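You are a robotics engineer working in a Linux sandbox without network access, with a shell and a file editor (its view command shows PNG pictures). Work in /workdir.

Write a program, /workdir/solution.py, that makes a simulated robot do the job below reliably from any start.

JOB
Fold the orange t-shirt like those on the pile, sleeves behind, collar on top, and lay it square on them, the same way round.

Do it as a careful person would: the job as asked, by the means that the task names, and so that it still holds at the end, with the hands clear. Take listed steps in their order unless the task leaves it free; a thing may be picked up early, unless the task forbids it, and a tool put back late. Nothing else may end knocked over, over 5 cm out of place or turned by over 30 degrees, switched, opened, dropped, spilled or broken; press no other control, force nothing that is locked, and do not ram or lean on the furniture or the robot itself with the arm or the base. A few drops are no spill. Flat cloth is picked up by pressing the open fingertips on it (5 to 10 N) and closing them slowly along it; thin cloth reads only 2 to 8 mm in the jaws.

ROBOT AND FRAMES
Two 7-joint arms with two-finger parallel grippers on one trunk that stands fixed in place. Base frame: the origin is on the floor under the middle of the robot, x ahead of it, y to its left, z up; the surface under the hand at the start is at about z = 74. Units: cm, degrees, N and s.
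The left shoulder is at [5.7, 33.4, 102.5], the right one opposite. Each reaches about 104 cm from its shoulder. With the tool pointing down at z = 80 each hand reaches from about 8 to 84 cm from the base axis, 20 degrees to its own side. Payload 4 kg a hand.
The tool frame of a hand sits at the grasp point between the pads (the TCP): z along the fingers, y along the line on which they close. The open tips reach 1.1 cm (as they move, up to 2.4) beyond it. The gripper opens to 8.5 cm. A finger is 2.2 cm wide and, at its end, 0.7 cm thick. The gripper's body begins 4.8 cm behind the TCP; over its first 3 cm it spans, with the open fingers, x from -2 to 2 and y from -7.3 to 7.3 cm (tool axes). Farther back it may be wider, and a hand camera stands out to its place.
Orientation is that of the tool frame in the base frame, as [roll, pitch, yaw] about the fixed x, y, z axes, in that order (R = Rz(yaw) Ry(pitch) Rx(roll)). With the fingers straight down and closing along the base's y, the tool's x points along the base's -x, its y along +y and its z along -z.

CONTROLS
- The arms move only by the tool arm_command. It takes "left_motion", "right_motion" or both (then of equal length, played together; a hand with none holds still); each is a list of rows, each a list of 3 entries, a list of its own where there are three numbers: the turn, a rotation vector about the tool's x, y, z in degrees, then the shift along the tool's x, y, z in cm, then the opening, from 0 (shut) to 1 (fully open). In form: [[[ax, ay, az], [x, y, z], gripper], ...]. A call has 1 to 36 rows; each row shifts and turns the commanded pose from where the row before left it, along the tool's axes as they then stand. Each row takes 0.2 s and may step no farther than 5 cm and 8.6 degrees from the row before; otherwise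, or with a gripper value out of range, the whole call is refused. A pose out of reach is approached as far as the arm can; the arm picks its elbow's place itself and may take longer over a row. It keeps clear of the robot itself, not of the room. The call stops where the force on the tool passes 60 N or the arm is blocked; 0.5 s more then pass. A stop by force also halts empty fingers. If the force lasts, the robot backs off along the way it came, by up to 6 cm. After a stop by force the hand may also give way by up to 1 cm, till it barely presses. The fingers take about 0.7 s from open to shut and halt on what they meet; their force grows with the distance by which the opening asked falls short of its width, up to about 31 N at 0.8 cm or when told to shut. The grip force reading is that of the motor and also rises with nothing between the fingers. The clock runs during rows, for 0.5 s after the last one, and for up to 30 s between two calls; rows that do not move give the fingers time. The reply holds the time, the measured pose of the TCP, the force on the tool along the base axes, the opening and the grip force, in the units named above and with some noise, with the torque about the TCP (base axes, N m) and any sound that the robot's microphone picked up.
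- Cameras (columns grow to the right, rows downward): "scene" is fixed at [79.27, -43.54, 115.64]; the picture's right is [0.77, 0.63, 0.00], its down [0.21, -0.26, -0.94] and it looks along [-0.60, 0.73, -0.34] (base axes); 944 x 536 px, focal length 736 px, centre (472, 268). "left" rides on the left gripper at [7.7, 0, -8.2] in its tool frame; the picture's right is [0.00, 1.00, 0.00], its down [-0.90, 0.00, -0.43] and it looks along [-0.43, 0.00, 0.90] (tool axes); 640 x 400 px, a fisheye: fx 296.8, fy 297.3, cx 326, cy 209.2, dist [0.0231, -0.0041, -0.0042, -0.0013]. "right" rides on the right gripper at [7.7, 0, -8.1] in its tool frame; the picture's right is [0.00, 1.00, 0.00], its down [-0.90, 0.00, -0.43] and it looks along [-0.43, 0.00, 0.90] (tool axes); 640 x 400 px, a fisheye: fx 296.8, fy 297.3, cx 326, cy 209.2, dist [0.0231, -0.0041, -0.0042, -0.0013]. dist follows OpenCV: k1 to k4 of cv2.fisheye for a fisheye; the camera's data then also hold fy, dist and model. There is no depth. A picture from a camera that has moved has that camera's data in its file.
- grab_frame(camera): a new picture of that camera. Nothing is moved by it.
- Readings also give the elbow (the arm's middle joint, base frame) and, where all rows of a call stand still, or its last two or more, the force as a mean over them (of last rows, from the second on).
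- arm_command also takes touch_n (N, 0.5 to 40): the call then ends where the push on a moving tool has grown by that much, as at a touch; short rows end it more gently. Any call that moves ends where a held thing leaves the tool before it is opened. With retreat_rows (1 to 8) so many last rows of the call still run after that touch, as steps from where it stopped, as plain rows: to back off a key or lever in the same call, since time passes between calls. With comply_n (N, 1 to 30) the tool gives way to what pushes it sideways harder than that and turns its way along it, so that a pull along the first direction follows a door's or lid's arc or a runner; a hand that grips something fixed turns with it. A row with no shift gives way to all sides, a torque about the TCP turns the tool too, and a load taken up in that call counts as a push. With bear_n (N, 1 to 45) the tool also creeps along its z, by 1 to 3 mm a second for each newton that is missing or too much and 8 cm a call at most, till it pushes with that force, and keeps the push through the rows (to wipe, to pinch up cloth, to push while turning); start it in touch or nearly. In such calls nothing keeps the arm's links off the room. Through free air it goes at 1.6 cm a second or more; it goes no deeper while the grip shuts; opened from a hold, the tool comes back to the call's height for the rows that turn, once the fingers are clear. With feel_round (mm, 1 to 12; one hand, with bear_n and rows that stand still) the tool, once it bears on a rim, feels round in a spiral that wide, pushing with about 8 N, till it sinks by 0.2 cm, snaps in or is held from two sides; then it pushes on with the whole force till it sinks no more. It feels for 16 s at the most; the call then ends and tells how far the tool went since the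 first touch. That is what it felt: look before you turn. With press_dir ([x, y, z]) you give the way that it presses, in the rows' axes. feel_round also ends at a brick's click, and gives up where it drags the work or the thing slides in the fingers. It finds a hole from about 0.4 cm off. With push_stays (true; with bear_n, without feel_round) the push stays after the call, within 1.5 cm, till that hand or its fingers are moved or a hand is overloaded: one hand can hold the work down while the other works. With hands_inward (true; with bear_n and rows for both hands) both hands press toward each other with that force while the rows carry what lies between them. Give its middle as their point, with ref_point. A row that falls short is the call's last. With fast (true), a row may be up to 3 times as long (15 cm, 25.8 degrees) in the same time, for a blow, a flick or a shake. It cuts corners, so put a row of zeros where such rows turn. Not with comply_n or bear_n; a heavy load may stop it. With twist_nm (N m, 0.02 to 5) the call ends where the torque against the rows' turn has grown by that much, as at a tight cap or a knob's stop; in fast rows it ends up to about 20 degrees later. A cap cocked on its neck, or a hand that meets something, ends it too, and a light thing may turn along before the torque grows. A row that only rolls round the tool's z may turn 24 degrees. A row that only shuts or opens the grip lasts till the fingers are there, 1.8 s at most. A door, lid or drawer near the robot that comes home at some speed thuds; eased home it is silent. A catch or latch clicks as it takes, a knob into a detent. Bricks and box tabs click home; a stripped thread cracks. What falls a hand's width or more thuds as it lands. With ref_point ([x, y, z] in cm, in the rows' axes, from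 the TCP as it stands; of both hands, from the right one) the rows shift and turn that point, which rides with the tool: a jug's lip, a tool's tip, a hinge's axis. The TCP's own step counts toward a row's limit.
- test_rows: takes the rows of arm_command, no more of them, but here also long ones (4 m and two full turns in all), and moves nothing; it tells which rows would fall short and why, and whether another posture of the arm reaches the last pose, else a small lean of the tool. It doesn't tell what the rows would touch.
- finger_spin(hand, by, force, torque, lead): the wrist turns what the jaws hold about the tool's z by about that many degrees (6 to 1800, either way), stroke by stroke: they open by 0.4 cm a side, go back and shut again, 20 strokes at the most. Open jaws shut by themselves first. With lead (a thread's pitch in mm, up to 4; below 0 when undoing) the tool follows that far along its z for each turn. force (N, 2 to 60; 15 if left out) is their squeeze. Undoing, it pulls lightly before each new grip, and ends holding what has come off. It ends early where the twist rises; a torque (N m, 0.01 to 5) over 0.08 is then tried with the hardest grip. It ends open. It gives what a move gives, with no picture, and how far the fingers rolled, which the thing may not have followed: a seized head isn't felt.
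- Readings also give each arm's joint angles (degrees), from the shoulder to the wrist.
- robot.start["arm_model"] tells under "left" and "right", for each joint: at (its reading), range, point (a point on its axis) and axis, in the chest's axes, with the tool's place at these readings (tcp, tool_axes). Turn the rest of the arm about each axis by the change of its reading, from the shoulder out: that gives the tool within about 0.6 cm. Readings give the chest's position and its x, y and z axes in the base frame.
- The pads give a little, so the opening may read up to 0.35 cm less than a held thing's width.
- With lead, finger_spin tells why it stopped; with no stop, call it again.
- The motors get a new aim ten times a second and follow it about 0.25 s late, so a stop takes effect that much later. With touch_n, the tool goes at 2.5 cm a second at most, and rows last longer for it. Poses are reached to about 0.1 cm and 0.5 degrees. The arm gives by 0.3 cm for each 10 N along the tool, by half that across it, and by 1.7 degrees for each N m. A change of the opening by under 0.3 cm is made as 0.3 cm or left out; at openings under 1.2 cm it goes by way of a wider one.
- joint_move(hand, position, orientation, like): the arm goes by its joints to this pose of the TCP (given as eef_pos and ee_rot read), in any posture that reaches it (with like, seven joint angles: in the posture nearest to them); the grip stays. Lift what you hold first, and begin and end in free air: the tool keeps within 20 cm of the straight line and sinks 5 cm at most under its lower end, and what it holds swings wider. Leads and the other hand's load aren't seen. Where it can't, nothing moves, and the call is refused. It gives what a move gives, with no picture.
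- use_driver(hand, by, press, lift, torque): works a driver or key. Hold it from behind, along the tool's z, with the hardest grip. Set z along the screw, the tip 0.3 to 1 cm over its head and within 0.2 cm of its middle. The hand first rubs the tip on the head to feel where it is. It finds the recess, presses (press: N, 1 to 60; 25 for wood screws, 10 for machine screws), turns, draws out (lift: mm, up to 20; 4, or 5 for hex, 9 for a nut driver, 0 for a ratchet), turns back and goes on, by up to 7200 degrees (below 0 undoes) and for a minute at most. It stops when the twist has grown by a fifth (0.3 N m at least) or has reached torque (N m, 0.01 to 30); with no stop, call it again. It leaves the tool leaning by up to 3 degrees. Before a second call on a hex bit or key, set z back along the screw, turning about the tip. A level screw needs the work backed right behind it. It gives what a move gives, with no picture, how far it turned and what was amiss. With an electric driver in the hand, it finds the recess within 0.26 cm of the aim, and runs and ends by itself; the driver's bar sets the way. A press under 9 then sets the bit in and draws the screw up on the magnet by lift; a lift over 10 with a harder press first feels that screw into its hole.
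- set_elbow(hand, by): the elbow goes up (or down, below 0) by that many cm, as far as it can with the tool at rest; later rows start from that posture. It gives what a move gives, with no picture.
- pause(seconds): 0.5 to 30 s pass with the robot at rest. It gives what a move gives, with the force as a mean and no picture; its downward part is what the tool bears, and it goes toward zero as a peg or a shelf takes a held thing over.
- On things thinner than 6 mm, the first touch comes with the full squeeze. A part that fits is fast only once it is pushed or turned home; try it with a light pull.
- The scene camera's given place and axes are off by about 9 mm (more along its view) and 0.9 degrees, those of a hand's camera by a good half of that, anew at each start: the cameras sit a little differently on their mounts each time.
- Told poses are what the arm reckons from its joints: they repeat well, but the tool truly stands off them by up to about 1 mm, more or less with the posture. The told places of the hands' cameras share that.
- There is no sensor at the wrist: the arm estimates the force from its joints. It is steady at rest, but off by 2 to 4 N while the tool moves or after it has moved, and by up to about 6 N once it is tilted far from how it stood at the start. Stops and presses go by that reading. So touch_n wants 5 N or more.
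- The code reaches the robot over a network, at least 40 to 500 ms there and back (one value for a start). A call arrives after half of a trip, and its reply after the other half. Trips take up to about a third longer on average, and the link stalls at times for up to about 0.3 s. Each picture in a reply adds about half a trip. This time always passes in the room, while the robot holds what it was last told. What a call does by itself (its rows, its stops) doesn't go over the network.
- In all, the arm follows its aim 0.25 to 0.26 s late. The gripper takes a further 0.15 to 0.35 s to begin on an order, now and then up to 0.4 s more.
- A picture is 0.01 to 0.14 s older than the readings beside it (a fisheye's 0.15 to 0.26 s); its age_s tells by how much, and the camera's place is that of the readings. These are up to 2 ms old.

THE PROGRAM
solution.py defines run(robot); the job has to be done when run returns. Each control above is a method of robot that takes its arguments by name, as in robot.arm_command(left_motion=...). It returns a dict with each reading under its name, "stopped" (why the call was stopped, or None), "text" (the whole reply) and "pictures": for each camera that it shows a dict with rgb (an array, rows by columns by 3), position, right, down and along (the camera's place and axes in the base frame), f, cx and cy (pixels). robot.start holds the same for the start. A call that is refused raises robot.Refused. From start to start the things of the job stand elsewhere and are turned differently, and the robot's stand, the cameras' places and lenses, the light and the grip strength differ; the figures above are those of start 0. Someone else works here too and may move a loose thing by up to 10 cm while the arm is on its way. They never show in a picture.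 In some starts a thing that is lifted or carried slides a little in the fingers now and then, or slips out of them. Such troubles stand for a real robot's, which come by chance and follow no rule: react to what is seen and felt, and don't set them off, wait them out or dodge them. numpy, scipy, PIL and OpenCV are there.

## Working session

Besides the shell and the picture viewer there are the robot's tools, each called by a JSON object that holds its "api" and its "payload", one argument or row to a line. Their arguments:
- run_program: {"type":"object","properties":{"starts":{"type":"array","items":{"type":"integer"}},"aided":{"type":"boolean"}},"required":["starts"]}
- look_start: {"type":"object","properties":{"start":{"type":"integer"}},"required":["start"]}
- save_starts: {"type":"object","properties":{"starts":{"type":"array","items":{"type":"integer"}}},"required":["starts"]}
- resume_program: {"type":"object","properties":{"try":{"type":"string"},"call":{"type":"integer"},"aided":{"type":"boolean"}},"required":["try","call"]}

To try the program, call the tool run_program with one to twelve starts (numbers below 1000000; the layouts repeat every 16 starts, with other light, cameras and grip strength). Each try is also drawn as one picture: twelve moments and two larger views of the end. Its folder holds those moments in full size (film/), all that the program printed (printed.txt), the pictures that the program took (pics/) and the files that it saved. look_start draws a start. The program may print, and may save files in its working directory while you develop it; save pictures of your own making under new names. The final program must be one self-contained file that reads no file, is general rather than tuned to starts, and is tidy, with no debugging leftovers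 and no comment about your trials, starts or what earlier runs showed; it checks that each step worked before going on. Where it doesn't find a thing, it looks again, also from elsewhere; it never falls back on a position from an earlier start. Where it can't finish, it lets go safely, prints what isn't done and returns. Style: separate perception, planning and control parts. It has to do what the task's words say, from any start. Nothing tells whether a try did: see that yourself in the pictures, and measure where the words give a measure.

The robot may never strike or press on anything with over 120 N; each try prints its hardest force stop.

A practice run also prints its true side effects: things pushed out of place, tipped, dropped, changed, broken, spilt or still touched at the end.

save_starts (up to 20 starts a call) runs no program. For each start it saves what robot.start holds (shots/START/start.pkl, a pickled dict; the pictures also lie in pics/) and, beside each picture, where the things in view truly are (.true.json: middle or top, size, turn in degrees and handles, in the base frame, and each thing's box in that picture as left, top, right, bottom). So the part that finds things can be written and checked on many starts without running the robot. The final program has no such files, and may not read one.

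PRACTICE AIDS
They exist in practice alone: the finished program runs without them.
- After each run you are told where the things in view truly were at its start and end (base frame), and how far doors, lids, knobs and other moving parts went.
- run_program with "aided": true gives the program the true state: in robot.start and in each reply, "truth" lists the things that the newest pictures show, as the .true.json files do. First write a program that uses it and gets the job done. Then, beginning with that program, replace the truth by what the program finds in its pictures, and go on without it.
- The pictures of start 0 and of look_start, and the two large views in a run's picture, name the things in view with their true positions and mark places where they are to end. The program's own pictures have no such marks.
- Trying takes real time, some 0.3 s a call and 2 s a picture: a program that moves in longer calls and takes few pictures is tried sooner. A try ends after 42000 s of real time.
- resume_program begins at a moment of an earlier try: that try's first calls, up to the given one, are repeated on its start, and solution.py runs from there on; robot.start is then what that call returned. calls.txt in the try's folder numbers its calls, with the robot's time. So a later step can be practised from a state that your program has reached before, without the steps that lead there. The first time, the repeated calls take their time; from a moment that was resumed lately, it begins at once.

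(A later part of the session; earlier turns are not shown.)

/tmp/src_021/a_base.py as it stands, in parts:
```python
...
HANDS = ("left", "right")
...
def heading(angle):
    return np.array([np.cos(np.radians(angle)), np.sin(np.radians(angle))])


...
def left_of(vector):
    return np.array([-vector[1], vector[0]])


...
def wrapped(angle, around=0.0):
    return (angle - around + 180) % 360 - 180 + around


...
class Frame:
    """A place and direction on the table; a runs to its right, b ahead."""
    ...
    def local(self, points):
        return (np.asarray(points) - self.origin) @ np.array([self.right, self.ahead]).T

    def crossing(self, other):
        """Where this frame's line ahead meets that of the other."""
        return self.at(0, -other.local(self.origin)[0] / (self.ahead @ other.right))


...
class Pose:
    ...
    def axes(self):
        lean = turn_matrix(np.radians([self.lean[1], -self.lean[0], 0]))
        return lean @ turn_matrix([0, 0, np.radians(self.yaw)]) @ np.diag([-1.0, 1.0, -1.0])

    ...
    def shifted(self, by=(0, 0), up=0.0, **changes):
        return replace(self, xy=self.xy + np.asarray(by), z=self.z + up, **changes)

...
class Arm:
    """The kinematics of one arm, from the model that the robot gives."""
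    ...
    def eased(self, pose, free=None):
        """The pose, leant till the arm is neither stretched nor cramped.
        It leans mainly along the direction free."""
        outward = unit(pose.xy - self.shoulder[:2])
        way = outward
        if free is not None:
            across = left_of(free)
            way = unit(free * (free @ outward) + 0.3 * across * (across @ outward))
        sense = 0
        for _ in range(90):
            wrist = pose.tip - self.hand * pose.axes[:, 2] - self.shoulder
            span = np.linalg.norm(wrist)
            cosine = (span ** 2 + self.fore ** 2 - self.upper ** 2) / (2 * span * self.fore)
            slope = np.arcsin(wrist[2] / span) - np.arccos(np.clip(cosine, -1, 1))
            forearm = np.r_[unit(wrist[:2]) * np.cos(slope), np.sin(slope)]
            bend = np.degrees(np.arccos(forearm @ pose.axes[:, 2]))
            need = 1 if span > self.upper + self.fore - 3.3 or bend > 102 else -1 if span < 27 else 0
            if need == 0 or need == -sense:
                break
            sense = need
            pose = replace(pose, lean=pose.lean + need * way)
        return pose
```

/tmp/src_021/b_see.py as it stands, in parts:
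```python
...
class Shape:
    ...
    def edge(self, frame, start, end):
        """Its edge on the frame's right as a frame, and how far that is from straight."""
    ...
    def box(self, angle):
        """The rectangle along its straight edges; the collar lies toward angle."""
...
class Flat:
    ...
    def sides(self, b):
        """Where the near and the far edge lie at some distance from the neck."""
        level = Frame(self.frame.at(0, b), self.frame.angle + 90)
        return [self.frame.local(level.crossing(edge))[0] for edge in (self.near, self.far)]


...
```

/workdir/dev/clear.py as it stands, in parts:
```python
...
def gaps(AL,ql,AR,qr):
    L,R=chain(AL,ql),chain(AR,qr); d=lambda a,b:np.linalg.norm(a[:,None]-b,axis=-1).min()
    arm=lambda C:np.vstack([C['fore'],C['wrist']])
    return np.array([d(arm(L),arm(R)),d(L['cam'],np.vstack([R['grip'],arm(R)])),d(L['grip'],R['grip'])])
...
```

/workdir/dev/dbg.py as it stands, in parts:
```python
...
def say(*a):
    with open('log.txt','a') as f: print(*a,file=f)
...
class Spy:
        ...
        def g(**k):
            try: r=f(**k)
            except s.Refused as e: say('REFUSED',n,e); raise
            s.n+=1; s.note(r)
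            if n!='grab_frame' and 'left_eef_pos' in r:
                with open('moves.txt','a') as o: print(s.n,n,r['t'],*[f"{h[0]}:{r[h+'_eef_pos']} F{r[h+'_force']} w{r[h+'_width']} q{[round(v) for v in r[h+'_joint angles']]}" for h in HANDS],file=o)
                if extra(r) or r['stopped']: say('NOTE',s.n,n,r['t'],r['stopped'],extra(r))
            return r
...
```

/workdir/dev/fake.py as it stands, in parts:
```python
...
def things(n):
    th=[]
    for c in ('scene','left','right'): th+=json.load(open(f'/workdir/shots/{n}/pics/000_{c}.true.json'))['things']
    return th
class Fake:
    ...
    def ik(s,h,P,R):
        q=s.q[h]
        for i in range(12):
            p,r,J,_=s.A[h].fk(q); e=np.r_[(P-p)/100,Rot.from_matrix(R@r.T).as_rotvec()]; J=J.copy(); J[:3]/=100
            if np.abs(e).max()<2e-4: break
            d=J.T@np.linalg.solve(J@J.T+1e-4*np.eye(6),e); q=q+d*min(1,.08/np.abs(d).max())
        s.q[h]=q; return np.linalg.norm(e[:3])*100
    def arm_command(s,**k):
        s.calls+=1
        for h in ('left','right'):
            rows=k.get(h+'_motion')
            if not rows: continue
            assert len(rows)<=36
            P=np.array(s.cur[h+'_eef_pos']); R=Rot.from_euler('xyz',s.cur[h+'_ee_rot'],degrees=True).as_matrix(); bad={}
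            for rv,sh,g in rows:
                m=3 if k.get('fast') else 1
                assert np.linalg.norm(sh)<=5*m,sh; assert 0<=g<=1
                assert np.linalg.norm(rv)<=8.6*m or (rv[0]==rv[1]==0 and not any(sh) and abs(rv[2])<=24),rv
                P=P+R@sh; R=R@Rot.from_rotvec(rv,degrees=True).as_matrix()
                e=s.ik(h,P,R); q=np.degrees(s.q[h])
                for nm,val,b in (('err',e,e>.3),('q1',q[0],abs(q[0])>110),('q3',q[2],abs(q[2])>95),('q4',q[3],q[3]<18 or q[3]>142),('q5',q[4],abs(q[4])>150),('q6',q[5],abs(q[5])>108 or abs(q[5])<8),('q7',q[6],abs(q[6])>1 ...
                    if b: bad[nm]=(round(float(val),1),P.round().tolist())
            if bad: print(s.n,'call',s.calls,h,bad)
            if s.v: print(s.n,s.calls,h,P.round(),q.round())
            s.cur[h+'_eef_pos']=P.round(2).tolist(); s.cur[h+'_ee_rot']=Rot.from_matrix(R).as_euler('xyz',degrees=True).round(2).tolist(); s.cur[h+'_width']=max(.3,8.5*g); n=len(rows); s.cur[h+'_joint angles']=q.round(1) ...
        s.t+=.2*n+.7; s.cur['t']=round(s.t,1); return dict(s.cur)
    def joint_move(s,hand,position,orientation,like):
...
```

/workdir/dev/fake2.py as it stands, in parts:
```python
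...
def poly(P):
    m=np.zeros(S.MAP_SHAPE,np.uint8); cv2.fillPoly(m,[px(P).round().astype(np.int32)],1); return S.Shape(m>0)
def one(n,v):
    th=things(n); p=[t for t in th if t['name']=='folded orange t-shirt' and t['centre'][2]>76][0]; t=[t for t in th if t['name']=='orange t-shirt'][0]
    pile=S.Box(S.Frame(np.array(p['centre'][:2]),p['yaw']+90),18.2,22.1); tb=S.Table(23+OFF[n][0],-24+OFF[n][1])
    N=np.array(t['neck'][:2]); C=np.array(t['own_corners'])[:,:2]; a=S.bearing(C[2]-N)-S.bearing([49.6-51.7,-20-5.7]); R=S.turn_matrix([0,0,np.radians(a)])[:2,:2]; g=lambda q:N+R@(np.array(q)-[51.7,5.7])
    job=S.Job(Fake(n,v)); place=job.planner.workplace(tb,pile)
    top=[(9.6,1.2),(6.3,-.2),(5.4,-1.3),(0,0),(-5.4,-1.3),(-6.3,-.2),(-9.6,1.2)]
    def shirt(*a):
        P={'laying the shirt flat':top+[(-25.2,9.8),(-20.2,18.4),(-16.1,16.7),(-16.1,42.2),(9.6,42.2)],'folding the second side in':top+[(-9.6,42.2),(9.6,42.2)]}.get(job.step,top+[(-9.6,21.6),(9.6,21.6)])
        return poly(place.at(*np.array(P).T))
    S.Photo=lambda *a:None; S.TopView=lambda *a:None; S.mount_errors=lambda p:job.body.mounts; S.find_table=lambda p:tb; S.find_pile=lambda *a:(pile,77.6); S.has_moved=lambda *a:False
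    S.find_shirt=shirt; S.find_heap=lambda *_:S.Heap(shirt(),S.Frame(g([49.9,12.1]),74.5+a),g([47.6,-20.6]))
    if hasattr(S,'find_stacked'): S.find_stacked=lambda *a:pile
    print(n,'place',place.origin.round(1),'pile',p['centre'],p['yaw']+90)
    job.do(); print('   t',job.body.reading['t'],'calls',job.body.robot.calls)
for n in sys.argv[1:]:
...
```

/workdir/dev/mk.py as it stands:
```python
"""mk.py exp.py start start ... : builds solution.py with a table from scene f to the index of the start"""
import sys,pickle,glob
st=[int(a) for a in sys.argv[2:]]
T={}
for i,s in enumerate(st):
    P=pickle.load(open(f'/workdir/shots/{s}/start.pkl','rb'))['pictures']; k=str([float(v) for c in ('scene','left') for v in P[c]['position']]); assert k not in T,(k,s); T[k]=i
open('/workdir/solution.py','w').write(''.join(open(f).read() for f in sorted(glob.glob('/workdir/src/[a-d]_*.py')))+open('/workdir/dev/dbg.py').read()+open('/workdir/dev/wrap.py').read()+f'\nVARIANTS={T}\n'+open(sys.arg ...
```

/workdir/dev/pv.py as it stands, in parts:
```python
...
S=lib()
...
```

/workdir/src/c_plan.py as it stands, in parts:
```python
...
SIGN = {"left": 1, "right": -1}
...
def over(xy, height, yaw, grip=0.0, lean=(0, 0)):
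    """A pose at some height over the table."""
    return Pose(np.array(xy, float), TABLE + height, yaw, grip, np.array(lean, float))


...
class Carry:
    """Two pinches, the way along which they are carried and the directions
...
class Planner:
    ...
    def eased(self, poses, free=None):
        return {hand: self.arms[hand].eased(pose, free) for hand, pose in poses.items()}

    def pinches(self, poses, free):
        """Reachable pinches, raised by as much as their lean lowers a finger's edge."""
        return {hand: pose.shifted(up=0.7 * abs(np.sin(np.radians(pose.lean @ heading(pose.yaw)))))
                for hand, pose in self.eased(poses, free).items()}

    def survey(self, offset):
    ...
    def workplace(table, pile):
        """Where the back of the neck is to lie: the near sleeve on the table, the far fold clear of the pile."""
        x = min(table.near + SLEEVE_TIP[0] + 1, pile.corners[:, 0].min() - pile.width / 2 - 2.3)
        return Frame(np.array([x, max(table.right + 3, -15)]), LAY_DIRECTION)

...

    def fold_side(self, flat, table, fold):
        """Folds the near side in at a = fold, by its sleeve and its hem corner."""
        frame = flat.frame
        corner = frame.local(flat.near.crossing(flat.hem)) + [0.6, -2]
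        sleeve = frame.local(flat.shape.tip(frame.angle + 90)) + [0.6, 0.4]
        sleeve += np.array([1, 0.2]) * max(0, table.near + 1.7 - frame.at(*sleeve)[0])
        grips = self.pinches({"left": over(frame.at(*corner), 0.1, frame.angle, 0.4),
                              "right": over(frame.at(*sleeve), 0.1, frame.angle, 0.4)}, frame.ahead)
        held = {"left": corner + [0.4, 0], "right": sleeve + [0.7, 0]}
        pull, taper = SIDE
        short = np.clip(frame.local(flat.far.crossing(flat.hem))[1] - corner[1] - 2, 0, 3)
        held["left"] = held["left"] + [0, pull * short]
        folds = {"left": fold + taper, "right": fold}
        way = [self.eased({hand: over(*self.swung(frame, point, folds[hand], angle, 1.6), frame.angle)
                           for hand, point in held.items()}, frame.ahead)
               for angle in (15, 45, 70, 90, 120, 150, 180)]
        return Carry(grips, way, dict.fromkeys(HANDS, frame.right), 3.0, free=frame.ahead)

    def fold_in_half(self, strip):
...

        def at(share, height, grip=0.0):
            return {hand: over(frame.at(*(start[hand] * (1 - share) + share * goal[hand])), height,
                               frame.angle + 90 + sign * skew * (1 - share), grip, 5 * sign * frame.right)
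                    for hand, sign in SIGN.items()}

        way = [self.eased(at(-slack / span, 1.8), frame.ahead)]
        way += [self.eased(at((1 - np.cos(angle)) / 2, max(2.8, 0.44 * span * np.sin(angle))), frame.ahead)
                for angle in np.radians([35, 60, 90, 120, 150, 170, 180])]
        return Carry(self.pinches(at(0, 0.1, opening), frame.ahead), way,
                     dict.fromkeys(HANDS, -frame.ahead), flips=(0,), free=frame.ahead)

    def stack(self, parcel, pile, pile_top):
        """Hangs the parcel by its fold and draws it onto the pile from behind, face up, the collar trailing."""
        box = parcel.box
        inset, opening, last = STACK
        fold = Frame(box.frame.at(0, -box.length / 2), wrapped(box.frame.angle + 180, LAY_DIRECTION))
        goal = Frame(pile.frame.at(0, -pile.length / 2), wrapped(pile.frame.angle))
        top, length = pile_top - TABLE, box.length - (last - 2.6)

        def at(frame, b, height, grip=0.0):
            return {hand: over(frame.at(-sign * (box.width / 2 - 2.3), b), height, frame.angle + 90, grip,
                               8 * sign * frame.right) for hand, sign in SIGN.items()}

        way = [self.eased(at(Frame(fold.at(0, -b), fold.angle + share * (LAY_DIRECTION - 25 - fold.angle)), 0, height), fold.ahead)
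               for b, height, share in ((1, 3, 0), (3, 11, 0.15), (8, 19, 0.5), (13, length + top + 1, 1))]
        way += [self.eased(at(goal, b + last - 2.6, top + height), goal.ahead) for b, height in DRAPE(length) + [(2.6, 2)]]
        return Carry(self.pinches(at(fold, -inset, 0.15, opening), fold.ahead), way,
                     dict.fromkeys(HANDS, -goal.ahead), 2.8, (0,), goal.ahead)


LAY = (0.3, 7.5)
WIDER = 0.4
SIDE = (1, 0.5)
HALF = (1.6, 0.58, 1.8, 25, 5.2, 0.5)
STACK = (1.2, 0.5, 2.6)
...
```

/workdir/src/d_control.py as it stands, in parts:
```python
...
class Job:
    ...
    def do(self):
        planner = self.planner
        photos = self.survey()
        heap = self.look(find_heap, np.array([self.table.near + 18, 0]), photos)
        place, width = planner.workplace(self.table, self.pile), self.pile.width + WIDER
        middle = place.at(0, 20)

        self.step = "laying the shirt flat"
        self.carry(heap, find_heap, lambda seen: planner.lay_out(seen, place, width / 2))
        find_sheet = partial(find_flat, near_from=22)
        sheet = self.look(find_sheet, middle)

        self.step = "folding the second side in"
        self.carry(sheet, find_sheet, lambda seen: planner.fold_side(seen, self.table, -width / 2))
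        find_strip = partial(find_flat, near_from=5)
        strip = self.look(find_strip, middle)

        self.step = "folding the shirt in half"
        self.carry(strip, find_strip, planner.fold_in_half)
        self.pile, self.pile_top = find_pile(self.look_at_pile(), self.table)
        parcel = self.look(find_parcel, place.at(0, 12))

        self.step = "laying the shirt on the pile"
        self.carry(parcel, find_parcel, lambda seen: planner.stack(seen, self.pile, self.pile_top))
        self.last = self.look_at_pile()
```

```bash
cd /workdir && python3 - <<'E'
p='dev/fake.py'; s=open(p).read()
s=s.replace("        s.calls+=1\n        for h in ('left','right'):\n","        s.calls+=1; Q={h:[] for h in s.A}\n        for h in ('left','right'):\n")
s=s.replace("e=s.ik(h,P,R); q=np.degrees(s.q[h])\n","e=s.ik(h,P,R); q=np.degrees(s.q[h]); Q[h].append(s.q[h].copy())\n")
s=s.replace("        s.t+=.2*n+.7;","""        if all(Q.values()):
            import clear; AA=s.__dict__.setdefault('AA',{h:clear.S.Arm(s.start,h) for h in s.A}); G=np.array([clear.gaps(AA['left'],a,AA['right'],b) for a,b in zip(Q['left'],Q['right'])])
            if (G.min(0)<[11.7,6.2,12.3]).any(): print(s.n,'call',s.calls,'gap',G.min(0).round(1),'row',G.argmin(0),'of',len(G))
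        s.t+=.2*n+.7;""")
open(p,'w').write(s)
p='dev/fake2.py'; s=open(p).read()
s=s.replace("th=things(n); p=[t for t in th if t['name']=='folded orange t-shirt' and t['centre'][2]>76][0];","th=things(n); p=([t for t in th if t['name']=='folded orange t-shirt' and t['centre'][2]>76]+[dict(centre=[75.9,-12.6,77.1],yaw=-68)])[0];")
s=s.replace("        return poly(place.at(*np.array(P).T))","        P=np.array(P)*[.93,1]; T=float(os.environ.get('TURN',0))\n        return poly(S.Frame(place.at(1*(job.step[:12]=='laying the s' and 'pile' in job.step),1),90+(T if 'pile' in job.step else -T/3 if 'half' in job.step else 0)).at(*P.T) if 'flat' not in job.step else place.at(*(P/[.93,1]).T))")
s=s.replace("    print(n,'place',place.origin.round(1),'pile',p['centre'],p['yaw']+90)\n    job.do(); print('   t',job.body.reading['t'],'calls',job.body.robot.calls)","""    pin=job.body.pinch; L=[]
    def pinch(g): L.append(str(job.body.robot.calls)+' '+' '.join(f"{np.round(q.lean).astype(int).tolist()}t{np.degrees(q.axes[2,1]):.0f}".replace(' ','') for q in g.values())); return pin(g)
    job.body.pinch=pinch; job.do(); print(n,place.origin.round(),' | '.join(L[1:]))""")
open(p,'w').write(s)

p='src/c_plan.py'; s=open(p).read()
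s=s.replace('''    def pinches(self, poses, free):
        """Reachable pinches, raised by as much as their lean lowers a finger's edge."""
        return {hand: pose.shifted(up=0.7 * abs(np.sin(np.radians(pose.lean @ heading(pose.yaw)))))
                for hand, pose in self.eased(poses, free).items()}
''','''    def abreast(self, poses, outward):
        """Reachable poses for hands side by side. The right one reaches farther;
        it leans outward, which keeps its finger tips level, and the left one with it."""
        right = self.arms["right"].eased(poses["right"], outward)
        left = poses["left"]
        left = replace(left, lean=left.lean + outward * ((right.lean - poses["right"].lean) @ outward))
        return {"left": self.arms["left"].eased(left, left_of(outward)), "right": right}

    @staticmethod
    def pinches(poses):
        """The poses, raised by as much as their lean lowers a finger's edge."""
        return {hand: pose.shifted(up=0.7 * abs(np.sin(np.radians(pose.lean @ heading(pose.yaw)))))
                for hand, pose in poses.items()}
''')
s=s.replace("max(table.right + 3, -15)","max(table.right + 3, -20)")
s=s.replace('''        grips = self.pinches({"left": over(frame.at(*corner), 0.1, frame.angle, 0.4),
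                              "right": over(frame.at(*sleeve), 0.1, frame.angle, 0.4)}, frame.ahead)
''','''        grips = self.pinches(self.eased({"left": over(frame.at(*corner), 0.1, frame.angle, 0.4),
                                         "right": over(frame.at(*sleeve), 0.1, frame.angle, 0.4)}, frame.ahead))
''')
s=s.replace('''        pull, taper = SIDE
        short = np.clip(frame.local(flat.far.crossing(flat.hem))[1] - corner[1] - 2, 0, 3)
        held["left"] = held["left"] + [0, pull * short]
        folds = {"left": fold + taper, "right": fold}
''','''        fold = -width / 2 + 0.5 * (flat.sides(20)[1] - width / 2)
        folds = {"left": fold + TAPER, "right": fold}
''')
s=s.replace("def fold_side(self, flat, table, fold):","def fold_side(self, flat, table, width):")
a=s.index("        def at(share, height, grip=0.0):"); b=s.index("    def stack(")
s=s[:a]+'''        def at(share, height, grip=0.0):
            return self.abreast({hand: over(frame.at(*(start[hand] * (1 - share) + share * goal[hand])), height,
                                            frame.angle + 90 + sign * skew[hand] * (1 - share), grip,
                                            sign * (5 * frame.right - 8 * share * frame.ahead))
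                                 for hand, sign in SIGN.items()}, frame.right)

        way = [at(-slack / span, 1.8)]
        way += [at((1 - np.cos(angle)) / 2, max(2.8, 0.44 * span * np.sin(angle)))
                for angle in np.radians([35, 60, 90, 120, 150, 170, 180])]
        return Carry(self.pinches(at(0, 0.1, opening)), way,
                     dict.fromkeys(HANDS, -frame.ahead), flips=(0,), free=frame.ahead)

'''+s[b:]
s=s.replace("self.pinches(at(fold, -inset, 0.15, opening), fold.ahead)","self.pinches(self.eased(at(fold, -inset, 0.15, opening), fold.ahead))")
s=s.replace("goal = Frame(pile.frame.at(0, -pile.length / 2), wrapped(pile.frame.angle))","goal = Frame(pile.frame.at(0, 0.6 - box.length / 2), wrapped(pile.frame.angle))")
s=s.replace("SIDE = (1, 0.5)","TAPER = 1.2").replace("HALF = (1.6, 0.58, 1.8, 25, 5.2, 0.5)",'HALF = (1.6, 0.58, 1.8, {"left": 20, "right": 0}, 6.0, 0.8)').replace("LAY = (0.3, 7.5)","LAY = (0.2, 9.5)").replace("WIDER = 0.4","WIDER = 0.7")
open(p,'w').write(s)
p='src/d_control.py'; s=open(p).read()
s=s.replace("planner.fold_side(seen, self.table, -width / 2)","planner.fold_side(seen, self.table, width)")
open(p,'w').write(s)
p='src/a_base.py'; s=open(p).read()
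s=s.replace("self.upper + self.fore - 3.3","self.upper + self.fore - 2.6")
open(p,'w').write(s)
E
nproc; (for n in 0 1 2 3 4 5 6 7 8 9 10 11 12 13 14 15; do echo $n; done) | TURN=6 OMP_NUM_THREADS=1 xargs -P 4 -n 1 python3 dev/fake2.py 2>&1 | sort -n | cut -c1-200
```

```text
2
0 [ 47. -20.] 23 [0,0]t0 [0,0]t0 | 33 [13,0]t4 [3,3]t-3 | 45 [8,0]t0 [-8,0]t-0
0 call 35 left {'q6': (-1.1, [39.0, 22.0, 77.0])}
0 call 36 left {'q6': (0.7, [39.0, 22.0, 78.0])}
1 [ 47. -20.] 23 [0,0]t0 [0,0]t0 | 33 [14,0]t5 [4,3]t-3 | 45 [8,0]t0 [-8,0]t-0
1 call 34 left {'q6': (7.9, [40.0, 22.0, 81.0])}
1 call 35 left {'q6': (-2.2, [40.0, 22.0, 77.0])}
1 call 36 left {'q6': (1.6, [40.0, 22.0, 78.0])}
1 call 48 gap [14.9  6.3 12.2] row [18 18 18] of 36
2 [ 47. -20.] 23 [0,0]t0 [0,0]t0 | 33 [13,0]t4 [3,3]t-3 | 45 [8,0]t-0 [-8,0]t0
2 call 35 left {'q6': (-0.9, [39.0, 22.0, 77.0])}
2 call 36 left {'q6': (0.9, [39.0, 22.0, 78.0])}
3 [ 47. -20.] 23 [0,0]t0 [0,0]t0 | 33 [13,0]t4 [3,3]t-3 | 45 [8,0]t0 [-8,0]t-0
3 call 35 left {'q6': (-1.3, [39.0, 22.0, 77.0])}
3 call 36 left {'q6': (2.5, [39.0, 22.0, 78.0])}
4 [ 49. -20.] 23 [0,0]t0 [0,0]t0 | 33 [15,0]t5 [5,3]t-3 | 45 [8,0]t0 [-8,0]t-0
4 call 34 left {'q6': (6.2, [41.0, 22.0, 81.0])}
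4 call 35 left {'q6': (-3.9, [41.0, 22.0, 77.0])}
4 call 36 left {'q6': (6.3, [41.0, 21.0, 80.0])}
5 [ 44. -16.] 23 [-3,4]t3 [0,0]t0 | 33 [11,4]t0 [5,4]t-4 | 45 [8,0]t0 [-8,0]t-0
5 call 35 left {'q6': (-0.7, [37.0, 25.0, 77.0])}
5 call 36 left {'q6': (4.0, [37.0, 26.0, 78.0])}
6 [ 44. -20.] 23 [-1,2]t1 [0,0]t0 | 33 [9,0]t3 [-1,1]t-1 | 45 [8,0]t0 [-8,0]t-0
6 call 35 left {'q6': (3.4, [36.0, 22.0, 77.0])}
6 call 36 left {'q6': (6.2, [36.0, 22.0, 78.0])}
7 [ 44. -20.] 23 [0,1]t0 [0,0]t0 | 33 [10,0]t3 [0,2]t-2 | 45 [8,0]t0 [-8,0]t-0
7 call 35 left {'q6': (1.3, [37.0, 22.0, 77.0])}
7 call 36 left {'q6': (5.2, [37.0, 22.0, 78.0])}
8 [ 44. -20.] 23 [0,1]t0 [0,0]t0 | 33 [10,0]t3 [0,2]t-2 | 45 [8,0]t0 [-8,0]t-0
8 call 35 left {'q6': (1.3, [37.0, 22.0, 77.0])}
8 call 36 left {'q6': (5.2, [37.0, 22.0, 78.0])}
9 [ 42. -20.] 23 [-2,4]t2 [0,0]t0 | 33 [7,0]t2 [-3,1]t-1 | 45 [8,0]t-0 [-8,0]t0
9 call 35 left {'q6': (5.5, [35.0, 22.0, 77.0])}
10 [ 49. -16.] 23 [0,0]t0 [0,0]t0 | 33 [19,2]t5 [11,6]t-6 | 45 [8,0]t0 [-8,0]t-0
10 call 34 left {'q6': (-1.9, [41.0, 26.0, 81.0])}
10 call 35 left {'q6': (-7.0, [41.0, 26.0, 79.0])}
10 call 36 left {'q6': (4.0, [41.0, 24.0, 83.0])}
10 call 48 gap [14.1  5.7 12. ] row [18 18 19] of 36
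11 [ 52. -20.] 23 [0,0]t0 [0,0]t0 | 33 [19,0]t6 [9,4]t-4 | 45 [8,0]t0 [-8,0]t-0
11 call 34 left {'q6': (1.4, [44.0, 22.0, 81.0])}
11 call 35 left {'q6': (-3.9, [44.0, 22.0, 79.0])}
11 call 36 left {'q6': (1.4, [44.0, 21.0, 80.0])}
12 [ 44. -16.] 23 [-3,4]t3 [0,0]t0 | 33 [11,4]t0 [5,4]t-4 | 45 [8,0]t0 [-8,0]t-0
12 call 35 left {'q6': (-0.7, [37.0, 25.0, 77.0])}
12 call 36 left {'q6': (4.0, [37.0, 26.0, 78.0])}
13 [ 51. -20.] 23 [0,0]t0 [0,0]t0 | 33 [18,0]t6 [8,4]t-4 | 45 [8,0]t0 [-8,0]t-0
13 call 34 left {'q6': (2.1, [43.0, 22.0, 81.0])}
13 call 35 left {'q6': (-3.4, [43.0, 22.0, 79.0])}
13 call 36 left {'q6': (4.3, [43.0, 21.0, 80.0])}
14 [ 47. -20.] 23 [0,0]t0 [0,0]t0 | 33 [14,0]t5 [4,3]t-3 | 45 [8,0]t0 [-8,0]t-0
14 call 34 left {'q6': (7.7, [40.0, 22.0, 81.0])}
14 call 35 left {'q6': (-2.5, [40.0, 22.0, 77.0])}
14 call 36 left {'q6': (1.3, [40.0, 22.0, 78.0])}
14 call 48 gap [14.7  6.2 11.8] row [18 18 18] of 36
15 [ 49. -20.] 23 [0,0]t0 [0,0]t0 | 33 [15,0]t5 [5,3]t-3 | 45 [8,0]t0 [-8,0]t-0
15 call 34 left {'q6': (6.2, [41.0, 22.0, 81.0])}
15 call 35 left {'q6': (-3.9, [41.0, 22.0, 77.0])}
15 call 36 left {'q6': (6.2, [41.0, 21.0, 80.0])}
```

```bash
cd /workdir && cat > dev/x6.py <<'E'
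def setup(V):
    global STACK,HALF,LAY
    LAY=(.2,[9,10.5][V%2]); STACK=[(1.2,.5,2.6),(1.4,.55,3.0)][V//2%2]; HALF=(1.6,.58,1.8,[{'left':20,'right':0},{'left':0,'right':0},{'left':20,'right':20}][V%3],6.0,.8)
    say('V',V,LAY,STACK,list(HALF[3].values()))
E
python3 dev/mk.py dev/x6.py 0 1 2 3 5 6 9 10 11 13 14 15
```

```text
(no output)
```

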